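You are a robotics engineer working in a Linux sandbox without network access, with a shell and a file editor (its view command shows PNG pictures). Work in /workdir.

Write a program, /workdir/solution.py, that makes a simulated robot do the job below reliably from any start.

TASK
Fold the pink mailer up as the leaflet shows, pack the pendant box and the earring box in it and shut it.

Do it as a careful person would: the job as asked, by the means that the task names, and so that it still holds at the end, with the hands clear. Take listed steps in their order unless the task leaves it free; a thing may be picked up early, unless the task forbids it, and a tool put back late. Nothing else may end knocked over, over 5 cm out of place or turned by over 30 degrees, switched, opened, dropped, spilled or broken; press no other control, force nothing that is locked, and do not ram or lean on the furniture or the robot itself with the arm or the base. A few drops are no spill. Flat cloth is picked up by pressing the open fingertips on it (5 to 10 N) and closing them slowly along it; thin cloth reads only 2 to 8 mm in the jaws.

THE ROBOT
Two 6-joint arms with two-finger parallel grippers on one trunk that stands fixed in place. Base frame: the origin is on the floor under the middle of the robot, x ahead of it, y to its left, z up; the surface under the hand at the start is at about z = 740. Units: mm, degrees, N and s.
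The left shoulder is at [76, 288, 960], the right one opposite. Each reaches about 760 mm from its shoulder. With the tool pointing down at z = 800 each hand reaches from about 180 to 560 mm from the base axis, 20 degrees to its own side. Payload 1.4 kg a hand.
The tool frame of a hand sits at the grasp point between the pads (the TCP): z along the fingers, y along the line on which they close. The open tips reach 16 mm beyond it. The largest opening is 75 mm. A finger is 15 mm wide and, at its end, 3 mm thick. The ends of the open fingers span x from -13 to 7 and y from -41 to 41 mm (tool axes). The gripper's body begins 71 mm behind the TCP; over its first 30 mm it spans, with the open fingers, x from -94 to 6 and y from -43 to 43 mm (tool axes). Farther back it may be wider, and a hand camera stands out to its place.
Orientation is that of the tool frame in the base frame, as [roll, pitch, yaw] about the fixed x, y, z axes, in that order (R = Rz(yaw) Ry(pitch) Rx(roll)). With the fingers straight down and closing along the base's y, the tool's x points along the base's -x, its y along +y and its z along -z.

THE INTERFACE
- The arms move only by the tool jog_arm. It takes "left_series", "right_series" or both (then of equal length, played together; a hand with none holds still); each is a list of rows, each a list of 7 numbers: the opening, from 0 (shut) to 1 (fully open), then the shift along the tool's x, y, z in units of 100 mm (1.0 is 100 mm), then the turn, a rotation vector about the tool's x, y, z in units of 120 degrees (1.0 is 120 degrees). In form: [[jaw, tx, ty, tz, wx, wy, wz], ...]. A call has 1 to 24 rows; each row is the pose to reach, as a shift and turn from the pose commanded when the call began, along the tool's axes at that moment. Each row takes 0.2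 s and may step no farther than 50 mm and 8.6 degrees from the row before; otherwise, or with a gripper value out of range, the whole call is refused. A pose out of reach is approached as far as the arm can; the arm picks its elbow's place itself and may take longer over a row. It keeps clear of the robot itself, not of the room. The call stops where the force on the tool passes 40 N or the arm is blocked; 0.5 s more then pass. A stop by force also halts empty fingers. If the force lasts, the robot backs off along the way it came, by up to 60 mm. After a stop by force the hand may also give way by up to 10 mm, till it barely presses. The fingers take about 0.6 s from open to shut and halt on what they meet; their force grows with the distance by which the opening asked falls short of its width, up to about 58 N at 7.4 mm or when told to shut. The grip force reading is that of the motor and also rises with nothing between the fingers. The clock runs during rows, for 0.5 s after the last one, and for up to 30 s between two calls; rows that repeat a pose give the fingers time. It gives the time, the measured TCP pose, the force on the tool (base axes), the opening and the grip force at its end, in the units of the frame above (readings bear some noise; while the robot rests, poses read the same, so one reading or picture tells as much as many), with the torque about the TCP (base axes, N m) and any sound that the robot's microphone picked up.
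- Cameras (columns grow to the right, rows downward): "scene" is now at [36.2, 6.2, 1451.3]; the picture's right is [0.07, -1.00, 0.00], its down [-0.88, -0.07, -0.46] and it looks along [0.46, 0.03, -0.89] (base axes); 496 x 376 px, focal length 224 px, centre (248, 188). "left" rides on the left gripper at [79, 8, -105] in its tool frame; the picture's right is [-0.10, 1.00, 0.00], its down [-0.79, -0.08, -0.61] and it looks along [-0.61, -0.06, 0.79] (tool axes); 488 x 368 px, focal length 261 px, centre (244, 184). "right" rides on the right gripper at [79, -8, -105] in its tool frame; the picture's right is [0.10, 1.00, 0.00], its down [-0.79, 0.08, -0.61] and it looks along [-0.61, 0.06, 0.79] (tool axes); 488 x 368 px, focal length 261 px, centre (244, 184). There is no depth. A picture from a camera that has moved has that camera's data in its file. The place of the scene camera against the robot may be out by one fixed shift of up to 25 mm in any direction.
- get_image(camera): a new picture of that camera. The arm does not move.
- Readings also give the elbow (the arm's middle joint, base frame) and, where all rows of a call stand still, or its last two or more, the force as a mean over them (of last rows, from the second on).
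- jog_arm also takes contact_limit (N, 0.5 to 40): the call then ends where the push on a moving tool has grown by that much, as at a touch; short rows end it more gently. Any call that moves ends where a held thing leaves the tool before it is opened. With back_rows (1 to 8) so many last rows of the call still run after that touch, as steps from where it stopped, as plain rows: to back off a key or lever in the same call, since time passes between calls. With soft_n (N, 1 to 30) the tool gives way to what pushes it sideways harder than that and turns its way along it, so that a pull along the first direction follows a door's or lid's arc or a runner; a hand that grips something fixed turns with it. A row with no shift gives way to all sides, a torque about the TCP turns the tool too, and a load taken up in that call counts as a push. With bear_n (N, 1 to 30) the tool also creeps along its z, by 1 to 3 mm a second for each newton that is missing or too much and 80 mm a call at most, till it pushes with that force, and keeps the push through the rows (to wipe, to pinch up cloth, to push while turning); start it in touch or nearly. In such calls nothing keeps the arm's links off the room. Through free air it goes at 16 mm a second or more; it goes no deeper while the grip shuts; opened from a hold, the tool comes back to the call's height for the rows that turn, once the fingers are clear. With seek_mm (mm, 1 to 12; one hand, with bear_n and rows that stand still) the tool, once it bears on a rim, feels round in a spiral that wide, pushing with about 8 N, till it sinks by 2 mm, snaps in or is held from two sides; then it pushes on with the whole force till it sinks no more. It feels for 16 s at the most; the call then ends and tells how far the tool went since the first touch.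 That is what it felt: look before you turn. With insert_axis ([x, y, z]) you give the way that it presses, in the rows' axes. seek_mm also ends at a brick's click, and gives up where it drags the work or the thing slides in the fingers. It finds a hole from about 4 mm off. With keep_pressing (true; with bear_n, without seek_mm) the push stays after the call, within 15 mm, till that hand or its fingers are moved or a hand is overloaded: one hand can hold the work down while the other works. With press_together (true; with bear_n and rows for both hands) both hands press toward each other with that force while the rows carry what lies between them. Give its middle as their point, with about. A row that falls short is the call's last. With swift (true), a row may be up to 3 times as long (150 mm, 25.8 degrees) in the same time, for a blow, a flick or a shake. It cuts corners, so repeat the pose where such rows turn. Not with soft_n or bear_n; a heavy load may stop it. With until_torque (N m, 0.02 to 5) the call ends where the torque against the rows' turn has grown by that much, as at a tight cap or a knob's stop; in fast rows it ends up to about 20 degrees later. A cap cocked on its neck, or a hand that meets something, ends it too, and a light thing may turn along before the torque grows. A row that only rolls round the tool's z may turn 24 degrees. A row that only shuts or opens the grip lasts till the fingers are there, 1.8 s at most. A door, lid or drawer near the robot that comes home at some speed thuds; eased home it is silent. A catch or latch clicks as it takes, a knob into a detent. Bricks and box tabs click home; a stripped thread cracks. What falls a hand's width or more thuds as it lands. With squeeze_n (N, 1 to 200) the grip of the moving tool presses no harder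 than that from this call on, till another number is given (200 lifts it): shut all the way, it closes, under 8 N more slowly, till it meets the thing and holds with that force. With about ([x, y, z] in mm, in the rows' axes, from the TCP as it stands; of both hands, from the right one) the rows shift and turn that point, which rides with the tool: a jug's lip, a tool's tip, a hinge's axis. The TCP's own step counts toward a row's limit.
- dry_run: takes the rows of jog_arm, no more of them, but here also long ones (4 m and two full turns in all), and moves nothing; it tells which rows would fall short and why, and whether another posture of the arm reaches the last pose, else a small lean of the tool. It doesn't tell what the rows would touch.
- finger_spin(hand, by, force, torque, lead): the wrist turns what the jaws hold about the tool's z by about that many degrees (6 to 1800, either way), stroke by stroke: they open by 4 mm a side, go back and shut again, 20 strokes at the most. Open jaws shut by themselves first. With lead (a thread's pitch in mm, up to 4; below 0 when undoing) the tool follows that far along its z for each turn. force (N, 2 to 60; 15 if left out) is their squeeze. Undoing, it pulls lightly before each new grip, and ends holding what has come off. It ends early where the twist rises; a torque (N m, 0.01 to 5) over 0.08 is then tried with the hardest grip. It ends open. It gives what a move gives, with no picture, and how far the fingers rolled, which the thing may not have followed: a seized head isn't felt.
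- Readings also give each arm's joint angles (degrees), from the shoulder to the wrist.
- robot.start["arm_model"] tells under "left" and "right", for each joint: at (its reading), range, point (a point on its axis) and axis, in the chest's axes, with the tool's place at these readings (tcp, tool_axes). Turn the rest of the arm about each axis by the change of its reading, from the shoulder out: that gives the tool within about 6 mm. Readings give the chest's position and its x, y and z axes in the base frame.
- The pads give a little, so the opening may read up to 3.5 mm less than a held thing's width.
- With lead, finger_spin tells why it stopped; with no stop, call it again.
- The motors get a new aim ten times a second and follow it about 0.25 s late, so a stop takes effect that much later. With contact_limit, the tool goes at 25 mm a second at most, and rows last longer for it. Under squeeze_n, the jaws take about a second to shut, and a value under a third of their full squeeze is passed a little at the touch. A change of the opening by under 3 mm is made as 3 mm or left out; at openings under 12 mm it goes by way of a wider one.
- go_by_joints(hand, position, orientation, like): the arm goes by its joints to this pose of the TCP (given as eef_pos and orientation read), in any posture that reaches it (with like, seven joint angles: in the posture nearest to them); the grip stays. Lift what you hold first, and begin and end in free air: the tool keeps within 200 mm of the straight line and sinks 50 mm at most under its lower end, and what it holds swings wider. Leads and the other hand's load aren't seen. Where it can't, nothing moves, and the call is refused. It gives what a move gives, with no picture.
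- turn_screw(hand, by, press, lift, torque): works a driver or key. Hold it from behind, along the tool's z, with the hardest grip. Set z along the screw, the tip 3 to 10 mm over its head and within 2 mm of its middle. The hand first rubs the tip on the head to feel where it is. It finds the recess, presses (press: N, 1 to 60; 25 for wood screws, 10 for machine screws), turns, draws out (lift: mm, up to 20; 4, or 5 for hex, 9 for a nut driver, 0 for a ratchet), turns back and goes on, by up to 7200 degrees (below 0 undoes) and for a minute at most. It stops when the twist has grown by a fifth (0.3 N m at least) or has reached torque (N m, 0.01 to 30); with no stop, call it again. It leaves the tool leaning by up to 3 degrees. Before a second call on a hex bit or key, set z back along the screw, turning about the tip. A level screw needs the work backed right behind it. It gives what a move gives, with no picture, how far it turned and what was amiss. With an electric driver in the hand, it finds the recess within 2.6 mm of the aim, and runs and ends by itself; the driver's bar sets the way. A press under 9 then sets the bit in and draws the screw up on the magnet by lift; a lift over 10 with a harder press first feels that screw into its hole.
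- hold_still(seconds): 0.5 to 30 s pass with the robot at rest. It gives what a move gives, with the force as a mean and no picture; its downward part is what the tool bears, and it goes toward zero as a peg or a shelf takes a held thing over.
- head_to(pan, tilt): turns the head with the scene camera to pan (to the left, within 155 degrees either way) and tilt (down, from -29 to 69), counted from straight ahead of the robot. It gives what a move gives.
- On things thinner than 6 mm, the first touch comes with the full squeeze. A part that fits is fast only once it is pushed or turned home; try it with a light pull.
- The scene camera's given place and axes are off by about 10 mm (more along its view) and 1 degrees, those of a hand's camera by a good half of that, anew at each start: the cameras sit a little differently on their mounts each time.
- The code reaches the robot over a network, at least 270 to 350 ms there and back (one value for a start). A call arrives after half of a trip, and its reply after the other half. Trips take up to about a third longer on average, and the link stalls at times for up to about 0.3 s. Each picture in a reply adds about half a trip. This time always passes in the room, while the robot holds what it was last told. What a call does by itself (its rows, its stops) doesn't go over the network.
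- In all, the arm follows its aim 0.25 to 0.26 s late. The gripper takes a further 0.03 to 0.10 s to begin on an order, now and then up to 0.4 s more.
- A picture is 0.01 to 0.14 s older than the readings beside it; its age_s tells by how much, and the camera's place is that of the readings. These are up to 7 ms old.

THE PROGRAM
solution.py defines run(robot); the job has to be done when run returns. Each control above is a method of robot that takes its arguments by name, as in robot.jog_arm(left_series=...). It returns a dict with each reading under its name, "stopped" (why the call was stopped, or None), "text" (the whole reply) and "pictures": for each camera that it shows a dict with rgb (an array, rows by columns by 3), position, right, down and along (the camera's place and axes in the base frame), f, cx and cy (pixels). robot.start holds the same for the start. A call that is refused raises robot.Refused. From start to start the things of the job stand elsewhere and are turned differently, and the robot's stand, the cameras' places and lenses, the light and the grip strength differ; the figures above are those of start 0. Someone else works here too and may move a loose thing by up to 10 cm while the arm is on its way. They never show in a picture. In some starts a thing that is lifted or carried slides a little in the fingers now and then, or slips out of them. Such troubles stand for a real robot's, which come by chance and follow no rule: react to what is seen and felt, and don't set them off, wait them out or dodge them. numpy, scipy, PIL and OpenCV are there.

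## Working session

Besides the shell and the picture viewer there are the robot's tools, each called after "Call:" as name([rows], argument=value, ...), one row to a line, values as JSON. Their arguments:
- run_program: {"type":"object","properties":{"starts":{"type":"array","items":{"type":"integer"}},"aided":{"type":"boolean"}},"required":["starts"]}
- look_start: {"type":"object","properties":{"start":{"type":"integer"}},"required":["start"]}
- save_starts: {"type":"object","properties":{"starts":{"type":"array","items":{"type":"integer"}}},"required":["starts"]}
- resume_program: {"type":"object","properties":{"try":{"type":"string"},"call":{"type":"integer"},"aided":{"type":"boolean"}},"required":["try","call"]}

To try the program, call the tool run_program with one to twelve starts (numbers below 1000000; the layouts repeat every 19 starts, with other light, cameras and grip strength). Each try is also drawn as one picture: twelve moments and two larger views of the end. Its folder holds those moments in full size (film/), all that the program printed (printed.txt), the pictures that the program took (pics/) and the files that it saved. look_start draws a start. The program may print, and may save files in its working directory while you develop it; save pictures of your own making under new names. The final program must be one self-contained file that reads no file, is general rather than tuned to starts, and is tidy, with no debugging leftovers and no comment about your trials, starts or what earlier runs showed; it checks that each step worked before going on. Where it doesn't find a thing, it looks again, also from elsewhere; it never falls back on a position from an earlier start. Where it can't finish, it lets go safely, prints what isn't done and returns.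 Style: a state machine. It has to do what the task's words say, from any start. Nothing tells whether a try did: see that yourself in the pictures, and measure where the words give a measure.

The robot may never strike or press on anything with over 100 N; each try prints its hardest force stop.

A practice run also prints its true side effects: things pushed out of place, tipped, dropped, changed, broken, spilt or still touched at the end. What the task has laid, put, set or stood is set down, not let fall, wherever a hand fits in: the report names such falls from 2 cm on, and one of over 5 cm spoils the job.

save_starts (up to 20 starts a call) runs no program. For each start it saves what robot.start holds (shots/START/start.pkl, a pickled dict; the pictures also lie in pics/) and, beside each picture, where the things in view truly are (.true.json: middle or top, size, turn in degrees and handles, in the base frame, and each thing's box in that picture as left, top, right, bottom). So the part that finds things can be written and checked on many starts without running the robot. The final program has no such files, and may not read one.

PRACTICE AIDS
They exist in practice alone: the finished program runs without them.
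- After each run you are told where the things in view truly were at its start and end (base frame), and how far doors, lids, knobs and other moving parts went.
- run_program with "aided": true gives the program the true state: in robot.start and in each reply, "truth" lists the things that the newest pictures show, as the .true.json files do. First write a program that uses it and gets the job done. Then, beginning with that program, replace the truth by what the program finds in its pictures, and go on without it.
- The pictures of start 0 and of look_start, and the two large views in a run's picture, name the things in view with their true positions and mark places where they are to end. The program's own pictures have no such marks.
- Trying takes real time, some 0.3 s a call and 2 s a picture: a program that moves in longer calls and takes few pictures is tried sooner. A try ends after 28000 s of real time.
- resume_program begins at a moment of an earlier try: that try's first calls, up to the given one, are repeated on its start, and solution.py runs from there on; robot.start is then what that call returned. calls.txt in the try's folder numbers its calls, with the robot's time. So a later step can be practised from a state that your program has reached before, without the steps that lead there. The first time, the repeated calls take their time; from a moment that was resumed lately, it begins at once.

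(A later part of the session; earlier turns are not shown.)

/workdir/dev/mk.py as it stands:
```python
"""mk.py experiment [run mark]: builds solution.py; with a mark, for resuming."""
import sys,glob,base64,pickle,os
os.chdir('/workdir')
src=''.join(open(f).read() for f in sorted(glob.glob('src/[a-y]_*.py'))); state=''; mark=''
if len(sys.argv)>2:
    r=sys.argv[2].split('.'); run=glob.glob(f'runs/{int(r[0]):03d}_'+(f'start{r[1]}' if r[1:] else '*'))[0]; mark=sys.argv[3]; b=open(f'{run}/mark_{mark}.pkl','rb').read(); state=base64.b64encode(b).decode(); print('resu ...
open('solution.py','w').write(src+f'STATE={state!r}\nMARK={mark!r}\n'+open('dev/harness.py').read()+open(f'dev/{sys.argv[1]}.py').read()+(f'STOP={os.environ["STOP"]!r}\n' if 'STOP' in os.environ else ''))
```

```bash
cd /workdir && wc -l src/*.py && cat src/i_folds.py
```

```text
   106 src/a_geom.py
   224 src/b_arm.py
   122 src/c_mailer.py
   378 src/d_sight.py
   274 src/e_motion.py
   248 src/f_watch.py
   152 src/g_strokes.py
   184 src/h_holds.py
   276 src/i_folds.py
   119 src/j_pack.py
   301 src/k_job.py
     2 src/z_run.py
  2386 total
# ---------------------------------------------------------------- the folds

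class Folds(Holds):
    """The strokes that fold the mailer. Each is done by one hand, while the other holds if need be."""

    # -- getting under the flat card

    def hook(self, hand, edge, azimuth, angle=30, press=20):
        """One fingertip pins the card behind a crease while the other draws the panel's edge up."""
        out, axis, half = heading(azimuth), heading(azimuth + 90), 37.0

        def aim(axes, swing=0, width=half, force=0, share=1.0, jaw=None):
            way = np.sign(axes[:, 1] @ out)
            pin = corner(axes, -EZ) * EX - way * width * EY
            point, axes = pin + way * width * (1 - share) * EY, turn(-swing * axis) @ axes
            place = vec(*edge, CARD) - 2 * half * out + axes @ (point - pin)
            return Aim(place, axes, 2 * width if jaw is None else jaw, -force * EZ, point)

        ways = list(itertools.product(range(-30, 31, 10), (90, -90)))
        starts = [turn(2.4 * axis) @ turn(tilt * out) @ tool(azimuth + side) for tilt, side in ways]
        axes = self.best(hand, [[aim(axes, swing, force=press) for swing in (0, angle)] for axes in starts],
                         bias=[(tilt / 15) ** 2 for tilt, _ in ways])[0].axes
        feeler = aim(axes, -2, share=-1).moved(2.6 * EZ)
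        self.approach(hand, feeler.moved(7 * out + 30 * EZ), feeler.moved(7 * out + 3 * EZ), within=1.2)
        self.move(least=3, **{hand: [feeler.moved(7 * out, force=-2.5 * EZ), feeler.moved(-3 * out, force=-2.5 * (EZ + out))]})
        shift = (self.where(hand, feeler.point) - feeler.place) * [1, 1, 0]
        self.move(least=2, **{hand: [aim(axes, force=force, share=share).moved(shift)
                                     for force, share in ((press / 2, .2), (press, .6))]})
        width = min(half, (self.grip(hand, 0, 7) or 70) / 2)
        self.move(step=24, **{hand: [aim(axes, swing, width, press, jaw=0).moved(shift) for swing in (0, angle)]})
        self.grip(hand, OPEN)
        self.move(**{hand: [aim(axes, .6 * angle).moved(shift), aim(axes, .5 * angle).moved(shift + 45 * EZ)]})

    def scoop(self, name, edge, depth, axes):
        """Aims that slip one finger under a panel's raised edge, tilt the panel and close on it."""
        jaw, edge, out, folds = 24, vec(*edge, 0), PANELS[name].outward, {name: 40}
        lower = corner(axes, -EZ) * EX - np.sign(axes[2, 1]) * jaw / 2 * EY
        held = self.mailer.folded(folds).place(name, edge - depth * out + CARD / 2 * EZ)
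        aim = Aim(edge + 7 * out + FINGER * abs(axes[2, 1]) * EZ, axes, jaw, point=lower)
        return [aim, aim.moved(-13 * out + 1.5 * EZ), Aim(held, axes, jaw, EZ - out, lower, folds),
                Aim(held, axes, CARD + 2, EZ - out, lower * EX, folds)]

    def lift(self, hand, name, edge, depth, wall, grips, force, squeeze, pins):
        """Slips under a hooked panel, grips it and swings it up with its wall.

        The best of the `grips` is taken: a skew at the start, and how far the card turns between the pads after that.
        """
        options = []
        for skew, twist in grips:
            aims = self.scoop(name, edge, depth, tool(180, 50, 90 * SIDE[hand]) @ turn(skew * EY))
            for angle, share in ((13, 1), (30, 1), (50, 1), (70, 1), (96, 1), (70, 0), (50, 0)):
                folds = {**aims[3].folds, wall: angle, **({"lid": 6} if wall == "back wall" else {})}
                aim = self.riding(aims[3], name, aims[3].folds, folds)
                aims.append(replace(aim, jaw=0, axes=aim.axes @ turn(twist * angle / 90 * EY),
                                    force=share * force * self.mailer.folded(folds).frames[name][0][:, 2]))
            options.append(aims)
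        aims = self.best(hand, options, [name])
        self.pin(OTHER[hand], pins, aims[2::2], wall, 100)
        self.approach(hand, aims[0].moved(25 * EZ), aims[0].moved(5 * EZ), within=1.2)
        self.move(least=4, **{hand: [aims[0].moved(-3 * EZ, force=-1.5 * EZ)]})
        shift = (self.where(hand, aims[0].point) - aims[0].place) * EZ
        self.move(least=2, **{hand: [aims[0].moved(shift + 2 * EZ)]})
        self.settle(hand, 1)
        self.move(step=4, least=2, **{hand: [aim.moved(shift) for aim in aims[1:4]]})
        self.grip(hand, 0, squeeze)
        self.move(step=10, **{hand: aims[4:]})
        self.move(least=3, **{hand: [replace(aims[-1], jaw=40), aims[-1].drawn_back(50, jaw=40)]})

    # -- the back and front walls

    def lift_back_wall(self):
        self.lift("left", "left lid wing", (180, 131.3), 25, "back wall",
                  itertools.product((-35, -25, -15, -5), (30, 45, 60, 75)), 2, 5, list(itertools.product((-45, -30, -15), (-45, -20, 0))))

    def lift_front_wall(self):
        self.lift("right", "right front ear", (-104, -130), 35, "front wall",
                  itertools.product((-10, 0, 10, 20), (-30, -45, -60, -75)), 4, 20, list(itertools.product((-5, 5), (45, 20, 0))))

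    def push_back_wall(self, hand, deep):
        """Pushes the back wall and lid over from behind; `deep`, so far that the wall stays upright afterwards."""
        s, start = SIDE[hand], self.mailer.folds["back wall"]

        def mark(angle, folds=None):
            point = np.interp(angle, (63, 75, 95, 115), (170, 150, 128, 109)), np.interp(angle, (63, 95, 115), (65, 42, 25))
            moment = np.interp(angle, (130, 150, 165), (140, 800, 950))
            return self.mark_on("back wall", angle, (point[0], s * point[1]), moment, folds=folds)

        angles = [*np.linspace(start + 15, 130, max(2, int((135 - start) / 17))), *((145, 158, 168) if deep else (140,))]
        marks = [mark(start).ahead()] + [mark(angle) for angle in angles]
        splayed = {f"{side} back ear": -42 for side in SIDE} if deep else {}
        out = [mark(angle, splayed) for angle in ((135, 112, 100) if deep else (115, 95, 78))]
        aims = self.plan(hand, marks + out[:2] + [out[2].ahead(25)], ["lid", "back wall", f"{hand} lid wing", f"{hand} back ear"])
        aims, out = aims[:-3], aims[-3:]
        self.pin(OTHER[hand], [(x, -s * y) for x, y in ((-10, 143), (10, 143))] + [(0, -s * 180)] * (not deep),
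                 aims, "back wall", angles[-1] + 3)
        self.approach(hand, aims[0], within=2.5)
        self.move(step=7, **{hand: aims[1:-2]})
        for _ in range(3):
            self.move(step=5, **{hand: [aims[-2], aims[-1].moved(5 * marks[-1].mailer.frames["back wall"][0][:, 0])]})
            if not deep or (self.where(hand, aims[-1].point) - aims[-1].place)[2] < 5:
                break
            self.move(step=8, **{hand: [aims[-4].pushing(2 * marks[-4].way)]})
        self.move(**{hand: [aim.slack() for aim in aims[-2:-1] + out]})

    def nudge_back_wall(self, hand):
        """Sets the back wall upright again, so that its ear lies within the side wall."""
        point = (104, SIDE[hand] * 62)
        marks = [self.mark_on("back wall", min(self.mailer.folds["back wall"], 88), point).ahead(12),
                 replace(self.mark_on("back wall", 96, point), force=2.5)]
        self.push(hand, marks, ["back wall", f"{hand} back ear"], 0)

    def fold_ear(self, hand, ear):
        start, point = self.mailer.folds[ear], (75 if "back" in ear else -82, SIDE[hand] * 124)
        angles = np.linspace(start + 15, 166, int((166 - start) / 17))
        marks = [self.mark_on(ear, start, point).ahead()] + [self.mark_on(ear, angle, point, 45) for angle in angles]
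        self.push(hand, marks, [ear], np.sum(angles < 92))

    def open_wing(self, hand):
        """Pushes a lid wing back flat, out of the way of the ear and the side wall."""
        wing = f"{hand} lid wing"
        start, point = self.mailer.folds[wing], (182, SIDE[hand] * 120)
        marks = [self.mark_on(wing, angle, point, 70, way=-1) for angle in (start, start - 15, -15, -35, -50)]
        self.push(hand, [marks[0].ahead()] + marks[1:], [wing], 1)

    # -- the side walls

    def on_side_wall(self, side, x, outer, rolled, radius, lean, out, jaw, force, finger):
        """An aim with the inner face of one finger on the inner wall, `radius` mm from its crease."""
        s, folds = SIDE[side], dict(zip(side_wall(side), (outer, rolled / 2, rolled / 2)))
        axes, shift = self.mailer.folded(folds).frames[f"{side} inner wall"]
        return Aim(shift + axes @ vec(x, s * (INNER_HINGE + radius), 0), turn(-s * out * EX) @ tool(180, lean, 180), jaw,
                   force * axes[:, 2], vec(2, finger * s * jaw / 2, 0), folds)

    def raise_side_wall(self, hand):
        """While the other hand lifts the mailer a little, slips a finger under the side wall, and then raises it."""
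        other, options = OTHER[hand], []
        for x, lean in itertools.product((-10, 0), (20, 26, 32, 38)):
            under = self.on_side_wall(hand, x, 0, 0, 46, 0, 52, 44, 0, 1).moved(8 * EZ)
            stages = ((12, 22, 0, 52), (30, 24, .3, 50), (50, 24, .6, 44), (70, 24, 1, 36), (90, 26, 1, 30), (90, 55, 1, 26))
            options.append([under.moved(28 * SIDE[hand] * EY), under]
                           + [self.on_side_wall(hand, x, outer, rolled, 44, share * lean, out, 26, .8, 1)
                              for outer, rolled, share, out in stages])
        aims = self.best(hand, options, side_wall(hand) + ears(hand))
        self.approach(hand, aims[0].moved(20 * EZ), aims[0])
        held = self.now(other)
        self.move(least=3, **{other: [held, held.moved(22 * EZ)]})
        self.settle(other, 2)
        self.move(step=8, **{hand: aims[1:2]})
        self.move(least=3, **{other: [held, held.pushing(self.holds[other].force)]})
        self.move(step=10, **{hand: aims[2:]})
        self.move(**{hand: [aim.slack() for aim in (aims[-2], aims[-3], aims[-3].drawn_back(45))]})

    def roll_side_wall(self, hand, from_above):
        """Rolls the inner wall over the ears between the open jaws, unless it lies there, and squeezes it in."""
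        s, names, options = SIDE[hand], side_wall(hand), []
        outer, top, inner = (self.mailer.folds[name] for name in names)
        rolled, done = min(top + inner, 50), dict.fromkeys(names, 90)
        stages = ((min(outer, 70) - 12, rolled, 20, 0), (min(outer, 70) + 10, rolled, 20, .8), (90, rolled + 12, 15, 1),
                  (90, 65, 8, 1.7), (90, 90, 0, 2), (90, 112, 0, 2), (90, 135, 0, 2))
        for x, lean in itertools.product((-10, 0, 8), (24, 30, 36, 42)):
            astride = Aim(vec(x, s * WALL_MIDDLE, 32), tool(180, lean, 180), 70, point=2 * EX, folds=done)
            rolling = [self.on_side_wall(hand, x, a, b, 42, lean, out, 74, force, -1) for a, b, out, force in stages]
            low = replace(astride, place=vec(x, s * WALL_MIDDLE, 18), jaw=56, point=0 * EX, force=-15 * EZ)
            options.append(([astride.drawn_back(65)] if from_above else rolling) + [astride, low])
        *aims, low = self.best(hand, options, names + ears(hand))
        low = low.slack()
        self.approach(hand, aims[0], within=3)
        self.move(step=7, **{hand: aims[1:]})
        self.grip(hand, 0, 16)
        self.grip(hand, 56)
        self.move(step=5, **{hand: [low]})
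        if DOUBLE_WALL[0] < self.grip(hand, 0) < DOUBLE_WALL[1]:
            return self.seat_tabs(hand, replace(low, jaw=0))
        self.grip(hand, 70)
        self.move(**{hand: [low.drawn_back(75, jaw=70)]})

    def seat_tabs(self, hand, aim):
        """The jaws hold the tabs over their slots. With the squeeze eased they slide down, and drag the tabs in.

        If these have not clicked by then, a press on top of the wall drives them home.
        """
        clicks, down = self.clicks, aim.moved(-8 * EZ, force=-21 * EZ)
        self.grip(hand, 0, 5)
        self.move(least=8, **{hand: [down, down]})
        self.move(least=3, **{hand: [down.slack()]})
        self.grip(hand, 30)
        self.move(**{hand: [aim.drawn_back(75, jaw=30)]})
        if self.clicks < clicks + 2:
            top = Aim(vec(0, aim.place[1], WALL_TOP + 1), aim.axes, 3, point=corner(aim.axes, -EZ) * EX)
            self.move(least=3, **{hand: [top.moved(14 * EZ)]})
            self.settle(hand, 1.5)
            self.move(least=3, **{hand: [top.pushing(-3 * EZ), top.pushing(-16 * EZ)]})
            self.move(least=3, **{hand: [top, top.moved(15 * EZ)]})

    # -- the lid

    def fold_tuck_flap(self, hand):
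        """Grips the tuck flap from the side, and folds it over while it pulls the lid back against it."""
        s, name, depth, options = SIDE[hand], "tuck flap", 26, []
        axes, shift = self.mailer.frames[name]
        start = np.array([self.mailer.folds["lid"], self.mailer.folds[name]])
        stages = [(*(start + share * ((-33, 138) - start)), 4.5 * min(1, .3 + 1.5 * share))
                  for share in np.linspace(0, 1, 10)[1:]] + [(-20, 95, 1.5), (-10, 58, 0)]
        for skew, flip in itertools.product((0, 8, 16, 24, 32), (1, -1)):
            y, z = flip * EZ, vec(-sin(skew), -s * cos(skew), 0)
            aim = Aim(shift + axes @ vec(TUCK_HINGE + 33, s * (72.8 - depth), CARD / 2),
                      axes @ np.column_stack([np.cross(y, z), y, z]), 30)
            options.append([aim.drawn_back(depth + 20), aim] + [
                replace(self.riding(aim, name, {}, {"lid": lid, name: tuck}), jaw=0,
                        force=-force * self.mailer.folded({"lid": lid}).frames["lid"][0][:, 2]) for lid, tuck, force in stages])
        aims = self.best(hand, options, [name])
        self.approach(hand, aims[0])
        self.move(step=8, **{hand: aims[1:2]})
        self.grip(hand, 0)
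        self.move(**{hand: aims[2:]})
        self.move(least=3, **{hand: [replace(aims[-1], jaw=30), aims[-1].drawn_back(depth + 25, jaw=30)]})

    def fold_wing(self, hand):
        """Folds a lid wing over with one finger, and then pinches it flat on the lid to set its crease."""
        s, wing, options = SIDE[hand], f"{hand} lid wing", []
        start, lid = min(self.mailer.folds[wing], 60), self.mailer.folds["lid"]
        stages = [(start - 28, 0, 0), (start, 0, 0)] + [
            (angle, 1.8 + .4 * (angle > 100), np.interp(angle, (42, 125), (6, -2))) for angle in np.linspace(start + 20, 125, 6)]
        for lean, camera, spin in itertools.product((38, 46, 54, 62, 70, 78), (-90, 90), (0, -15, 15)):
            axes, aims = turn(spin * s * EZ) @ tool(camera, lean, 90 * s), []
            for angle, force, give in stages:
                mark = self.mark_on(wing, angle, (168, s * (WING_HINGE + 40)), folds={"lid": lid + give})
                jaw = 74 if angle < 120 else 66
                point = vec(2, -np.sign(axes[0, 1]) * (jaw / 2 + np.interp(angle, (0, 60, 110), (6, 2, 0))), 0)
                aims.append(Aim(mark.place, axes, jaw, force * mark.way, point))
            pinch = Aim(self.mailer.place("lid", (166, s * 46, 4)), tool(camera, lean, 90 * s), 50, point=2 * EX)
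            options.append(aims + [pinch, replace(pinch, jaw=6)])
        aims = self.best(hand, options, [wing, "lid"])[:-1]
        self.approach(hand, aims[0], within=2.5)
        self.drive(hand, aims[1:6])
        self.drive(hand, aims[6:])
        self.grip(hand, 0, 20)
        self.move(least=2, **{hand: [replace(aims[-1], jaw=0)]})
        self.grip(hand, 66)
        self.move(step=8, **{hand: [aim.slack() for aim in aims[-2:-5:-1] + [aims[-4].drawn_back(50)]]})

    def press_lid(self, hand, angle, force):
        start, point = self.mailer.folds["lid"], (205, SIDE[hand] * 10)
        angles = np.linspace(min(start + 13, angle - 3), angle, 4)
        marks = [self.mark_on("lid", start, point).ahead(12)] + [self.mark_on("lid", a, point, 190) for a in angles]
        return self.push(hand, marks[:-1] + [replace(marks[-1], force=force)], ["lid", "tuck flap"], 1)

    def tuck_in(self, hand):
        """Spans the lid and the tuck flap with the jaws, bends the flap in and lowers it behind the front wall."""
        s, lid, tuck, options = SIDE[hand], self.mailer.folds["lid"], self.mailer.folds["tuck flap"], []
        level = max(lid + 3, 83 - tuck / 2)
        for camera, lean, y in itertools.product((90, -90), (0, 12, 24, 36), (0, 20 * s)):
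            def span(lid, tuck, behind, press, push):
                folds = {"lid": lid, "tuck flap": tuck}
                mailer = self.mailer.folded(folds)
                back, front = mailer.place("lid", (TUCK_HINGE - behind, y, 0)), mailer.place("tuck flap", (TUCK_HINGE + 30, y, 0))
                slope = turn(-atan2(back[2] - front[2], back[0] - front[0]) * EY)
                axes, force = slope @ tool(camera, lean, 90 * s), mailer.frames["lid"][0] @ vec(-push, 0, press)
                return Aim((back + front) / 2, axes, norm(back - front), force, corner(axes, slope @ -EZ) * EX, folds)

            first = span(level, tuck + 5, 44, 1, 0)
            point = first.point - np.sign(first.axes[0, 1]) * first.jaw / 2 * EY
            onto = [replace(first.slack(), place=self.mailer.folded({"lid": a}).place("tuck flap", (TUCK_HINGE + 30, y, 0)),
                            point=point, folds={}) for a in (lid - 12, lid)]
            options.append(onto + [first, span(50, 84, 37, .5, 2), span(42, 104, 33, 0, 2.5), span(44, 124, 30, 0, 2.5),
                                   span(58, 124, 30, 1.2, 2), span(70, 124, 30, 1.6, 1)])
        aims = self.best(hand, options, ["lid", "tuck flap"])
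        self.approach(hand, aims[0])
        self.move(step=6, **{hand: aims[1:3]})
        self.grip(hand, aims[2].jaw, 15)
        self.insist(10, 3, 3, **{hand: aims[3]})
        self.move(step=3, least=5, **{hand: aims[4:]})
        self.move(least=4, **{hand: [replace(aims[-1], jaw=aims[-1].jaw + 20)]})
        self.move(step=8, **{hand: [aims[-1].slack().drawn_back(45, jaw=aims[-1].jaw + 20)]})
```

```bash
cd /workdir && cat src/k_job.py && cat dev/tr.sh
```

```text
# ---------------------------------------------------------------- the state machine

MOST_ATTEMPTS = 5
LOOK = "see how the mailer stands"


@dataclass
class Station:
    """A part of the table where the arms reach a group of folds well."""
    name: str
    x: tuple             # the least and the best distance ahead
    y: tuple             # the best and the most distance to the left
    depth: float         # the least distance from the table's edge
    room: float          # the least gap to the board and the boxes
    reach: float = 1e3   # the most distance from FAR_REACH

    def cost(self, x, y, front_edge):
        beyond = [self.x[0] - x, y - self.y[1], front_edge + self.depth - x, np.hypot(x - FAR_REACH[0], y - FAR_REACH[1]) - self.reach]
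        return ((x - self.x[1]) / 25) ** 2 + ((y - self.y[0]) / 60) ** 2 + sum((np.maximum(b, 0) / 4) ** 2 for b in beyond)


FAR_REACH = (30, -60)  # the right hand lifts the front wall only while the mailer is near enough to this point
NEAR = Station("the back wall", (285, 310), (190, 260), 85, 30)
FAR = Station("the front wall", (360, 385), (190, 250), 108, 30, 450)
RIGHT = Station("the right wall", (365, 385), (190, 240), 80, 45)
LEFT = Station("the left wall", (375, 390), (110, 135), 75, 25)
LAST = Station("the lid", (415, 425), (110, 160), 80, 25, 435)


@dataclass
class State:
    name: str
    hand: str                                    # the hand that acts
    act: Callable
    outcome: dict = field(default_factory=dict)  # how the creases that it changes should stand afterwards
    alone: bool = False                          # the other hand has to let go first
    checked: bool = True                         # a look follows
    lets_go: bool = True                         # the hand that acts has to let go first


class Job(Packing):
    """Goes from state to state. Which one is due follows from what was last seen and felt, so a failed one recurs."""

    def __init__(self, robot):
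        super().__init__(robot)
        self.calibrated = self.creased = self.pressed = self.finished = False
        self.tabs = dict.fromkeys(SIDE, 0)  # how many tabs of each side wall have clicked into their slots
        self.attempts = Counter()
        self.unsure, self.last_hand = None, "left"

    def run(self):
        while state := next(self.agenda(), None):
            self.attempts[state.name] += 1
            if self.attempts[state.name] > MOST_ATTEMPTS:
                return self.give_up(state)
            try:
                self.perform(state)
            except (Trouble, self.robot.Refused) as trouble:
                self.recover(state, trouble)
        print("The mailer is folded, packed and shut.")

    def perform(self, state):
        if state.checked:
            self.last_hand = state.hand
            self.unsure = {name: (min(angle, self.mailer.folds[name]) - 12, max(angle, self.mailer.folds[name]) + 12)
                           for name, angle in state.outcome.items() if name not in self.fixed}
        if self.calibrated and (state.alone or not self.holding(OTHER[state.hand])):
            self.clear(OTHER[state.hand])
        if state.lets_go:
            self.release(state.hand)
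        state.act()
        self.mailer = self.mailer.folded(state.outcome)

    def recover(self, state, trouble):
        """Draws the hands that hold nothing out of the card, and checks where the mailer is.

        Where a state keeps failing, the holds are given up too, so that the mailer is placed and held anew.
        """
        print(f"Could not {state.name}: {trouble}.")
        free = [hand for hand in SIDE if not self.holding(hand)]
        steps = [partial(self.withdraw, hand) for hand in free if self.mailer and not self.arms[hand].load]
        if isinstance(trouble, Crowded) or self.attempts[state.name] == 3:
            steps += [partial(self.park, hand) for hand in 2 * free]
        if self.attempts[state.name] == 3:
            steps += [partial(self.clear, hand) for hand in self.holds]
        if self.calibrated:
            steps.append(self.relocate)
            self.unsure = self.unsure or {}
        self.attempt(steps)

    def attempt(self, steps):
        for step in steps:
            with suppress(Trouble, self.robot.Refused):
                step()

    def withdraw(self, hand):
        arm, obstacles = self.arms[hand], self.obstacles(hand)
        for _ in range(2):
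            if self.room(hand, arm.q[None], arm.opening, obstacles)[0] > 12:
                break
            aim = self.now(hand)
            self.move(least=2, **{hand: [aim]})
            self.grip(hand, min(OPEN, arm.opening + 16) if arm.opening > 2 else 0)
            aims = [aim.drawn_back(back, jaw=arm.jaw).moved(up * EZ) for back, up in ((45, 10), (25, 30), (0, 45))]
            postures = np.array([self.posture(hand, aim) for aim in aims])
            room = np.minimum(self.room(hand, postures, arm.jaw, obstacles), 3 * joint_margin(postures))
            self.move(step=8, **{hand: [aims[np.argmax(np.minimum(room, 12) + [6, 3, 0])]]})

    def give_up(self, state):
        self.attempt([self.put_box_back] * bool(self.cargo) + [partial(self.clear, hand) for hand in 2 * list(SIDE)])
        left = [f"the {name} is not packed" for name in SLOTS if name not in self.packed] + ["the mailer is not shut"]
        print(f"Gave up trying to {state.name}; {', '.join(left)}.")

    # -- which state is due

    def agenda(self):
        """The states that remain, in their order. Only the first is acted on before the list is drawn up anew."""
        if not self.calibrated:
            yield State("survey the table", "left", self.prepare, checked=False)
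        if self.unsure is not None:
            hand = OTHER[self.last_hand] if self.holding(self.last_hand) else self.last_hand
            yield State(LOOK, hand, partial(self.inspect, hand), alone=self.attempts[LOOK] > 1, checked=False)
        for hand in filter(self.slipped, SIDE):
            yield State(f"loosen the {hand} hand's slipped hold", hand, partial(self.release, hand))
        if not self.creased:
            yield from self.end_walls()
        for side in ("right", "left"):
            if not self.latched(side):
                yield from self.side(side)
        if len(self.packed) < len(SLOTS):
            yield from self.boxes()
        if not (self.pressed and self.tucked() and self.mailer.folds["lid"] > 80):
            yield from self.lid()
        if self.holds:
            hand = next(iter(self.holds))
            yield State("let go", hand, partial(self.release, hand), {"lid": 90})
        if not self.finished:
            yield State("stand clear", "left", self.finish, checked=False)

    def end_walls(self):
        folds = self.mailer.folds
        if folds["back wall"] < 52:
            yield from self.placed(NEAR)
            if folds["back wall"] < 28:
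                if folds["left lid wing"] < 6:
                    yield State("hook the left lid wing", "left", partial(self.hook, "left", (180, 131.3), 90),
                                {"left lid wing": 11}, True)
                yield State("lift the back wall", "left", self.lift_back_wall,
                            {"back wall": 42, "lid": 0, "left lid wing": 18}, True)
            yield State("push the back wall up", "left", partial(self.push_back_wall, "left", False),
                        {"back wall": 70, "lid": 0}, True)
        if folds["front wall"] < 28:
            yield from self.placed(FAR)
            if folds["right front ear"] < 6:
                yield State("hook the right front ear", "left", partial(self.hook, "left", (-80, -135), -90),
                            {"right front ear": 11}, True)
            yield State("lift the front wall", "right", self.lift_front_wall,
                        {"front wall": 47, "right front ear": 18}, True)
        yield State("crease the back wall", "left", self.crease_back_wall,
                    {"back wall": 90, "lid": 0, "left back ear": -28, "right back ear": -28}, True)

    def side(self, side):
        folds, other = self.mailer.folds, OTHER[side]
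        if self.latched(other):
            yield from self.held(other, "wall")
        elif self.holding(other) != "clasp" or folds["front wall"] < 78:
            if folds[f"{side} outer wall"] < 5:
                yield from self.placed(RIGHT)
            yield State("clasp the front wall", other, partial(self.clasp, other), {"front wall": 89}, True)
        if folds[f"{side} outer wall"] < 28:
            if folds[f"{side} lid wing"] > 8:
                yield State(f"open the {side} lid wing", side, partial(self.open_wing, side), {f"{side} lid wing": -5})
            for ear in ears(side):
                if folds[ear] < 78:
                    yield State(f"fold the {ear} in", side, partial(self.fold_ear, side, ear),
                                {ear: 84, "back wall": folds["back wall"] - 4 * ("back" in ear)})
            if not self.latched(other) and folds["back wall"] < 84:
                yield State("set the back wall upright", side, partial(self.nudge_back_wall, side), {"back wall": 89})
            if self.latched(other):
                yield from self.placed(LEFT)
            yield State(f"raise the {side} wall", side, partial(self.raise_side_wall, side),
                        dict(zip(side_wall(side), (46, 11, 11))))
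        yield State(f"roll the {side} wall", side, partial(self.latch, side), dict.fromkeys(side_wall(side), 90))

    def boxes(self):
        yield from self.placed(LAST)
        if self.cargo:
            yield State(f"put the {self.cargo[1]} in", self.cargo[0], partial(self.put_box, self.cargo[0]), alone=True)
        for name in SLOTS:
            if name not in self.packed:
                hand = "left" if name in self.blocks and self.blocks[name].y > self.mailer.y + 90 else "right"
                yield State(f"pack the {name}", hand, partial(self.take_box, hand, name), {}, True, False)

    def lid(self):
        folds = self.mailer.folds
        if not self.holds:
            yield from self.placed(LAST)
        if not self.tucked() and (folds["tuck flap"] < 50 or folds["right lid wing"] < 83):
            yield from self.held("left", "wall")
            if folds["tuck flap"] < 50:
                yield State("fold the tuck flap", "right", partial(self.fold_tuck_flap, "right"), {"lid": -4, "tuck flap": 57})
            yield State("fold the right lid wing", "right", partial(self.fold_wing, "right"),
                        {"lid": folds["lid"], "right lid wing": 92})
        yield from self.held("right", "rim")
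        if not self.tucked():
            if folds["left lid wing"] < 83:
                yield State("fold the left lid wing", "left", partial(self.fold_wing, "left"),
                            {"lid": folds["lid"], "left lid wing": 92})
            if folds["lid"] < 38:
                yield State("lower the lid", "left", partial(self.press_lid, "left", 84, 1.9), {"lid": 46})
            yield State("tuck the flap in", "left", partial(self.tuck_in, "left"), {"lid": 63, "tuck flap": 104})
        yield State("press the lid shut", "left", self.shut, {"lid": 90, "tuck flap": 90})

    def held(self, hand, kind):
        if self.holding(hand) != kind:
            take = self.take_wall if kind == "wall" else self.take_rim
            yield State(f"hold the {hand} {kind}", hand, partial(take, hand), {}, self.holding(OTHER[hand]) != "clasp", False)

    def placed(self, station):
        name, goal = f"move the mailer to work on {station.name}", self.best_place(station)
        askew = abs(wrap(self.mailer.yaw)) > 5
        amiss = norm(goal.origin - self.mailer.origin) > 12 and self.unfit(station, self.mailer) > self.unfit(station, goal) + 4
        if (askew or amiss) and self.attempts[name] < MOST_ATTEMPTS:
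            sides = [side for side in ("right", "left") if self.latched(side) and not self.arms[side].load
                     and self.mailer.folds[f"{side} lid wing"] < 45]
            if sides:
                hand = next((side for side in sides if self.holding(side) == "wall"), sides[-1 if self.mailer.y > 120 else 0])
                yield from self.held(hand, "wall")
                yield State(name, hand, partial(self.drag, hand, goal), alone=True, lets_go=False)
            yield State(name, "left", partial(self.carry, goal), {}, True)

    def unfit(self, station, mailer):
        cramped = max(station.room - self.gap(mailer, SIZES), 0), max(14 - self.gap(mailer, ["leaflet"]), 0)
        return station.cost(mailer.x, mailer.y, self.front_edge) + sum((lack / 5) ** 2 for lack in cramped)

    def best_place(self, station):
        places = sorted(itertools.product(range(270, 480, 10), range(40, 290, 10)),
                        key=lambda place: station.cost(*place, self.front_edge))
        least, best = np.inf, None
        for place in itertools.takewhile(lambda place: station.cost(*place, self.front_edge) < least, places):
            mailer = Mailer(*place, 0, self.mailer.folds)
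            if (unfit := self.unfit(station, mailer)) < least:
                least, best = unfit, mailer
        return best

    def latched(self, side):
        return self.tabs[side] >= 2 and self.rolled(side)

    def rolled(self, side):
        outer, top, inner = (self.mailer.folds[name] for name in side_wall(side))
        return outer > 72 and top + inner > 144

    def tucked(self):
        """Left to itself the flap springs far back, so only behind the front wall does it stay bent in."""
        return self.mailer.folds["lid"] > 56 and self.mailer.folds["tuck flap"] > 80

    # -- actions

    def prepare(self):
        self.survey()
        self.calibrate()
        self.calibrated = True

    def inspect(self, hand):
        """Looks at the creases that are unsure. After a look that made no sense, all loose ones are, more each time."""
        slack, unsure = 25 * (self.attempts[LOOK] - 1), dict(self.unsure)
        for name, fold in self.mailer.folds.items():
            if slack and name not in self.fixed:
                low, high = unsure.get(name, (fold, fold))
                unsure[name] = max(min(low, fold - slack), -45), min(max(high, fold + slack), 140)
        self.look(hand, unsure)
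        self.unsure, self.attempts[LOOK] = None, 0
        for side in filter(self.latched, SIDE):
            self.fixed.update(side_wall(side) + ears(side))
        if all(map(self.latched, SIDE)):
            self.fixed.update(("front wall", "back wall"))
        self.mailer = self.mailer.folded(dict.fromkeys(self.fixed, 90))

    def crease_back_wall(self):
        self.push_back_wall("left", True)
        self.creased = True

    def latch(self, side):
        before = self.clicks - self.tabs[side] * self.rolled(side)
        self.unsure.update(zip(side_wall(side), ((0, 90), (0, 95), (0, 95))))
        try:
            self.roll_side_wall(side, self.rolled(side))
        finally:
            self.tabs[side] = self.clicks - before
        if self.tabs[side] < 2:
            raise Trouble(f"the tabs of the {side} wall have not clicked")
        self.unsure = {}

    def shut(self):
        self.pressed = self.press_lid("left", 91, 8) < 4

    def finish(self):
        self.clear(*SIDE)
        self.finished = True


#!/bin/bash
# tr.sh run mark state-regex "creases" [extra python]
cd /workdir; cat dev/j1.py dev/trace.txt > dev/j2.py; echo "TRACE=('$3','$4')" >> dev/j2.py; echo "$5" >> dev/j2.py; python3 dev/mk.py j2 $1 $2
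```

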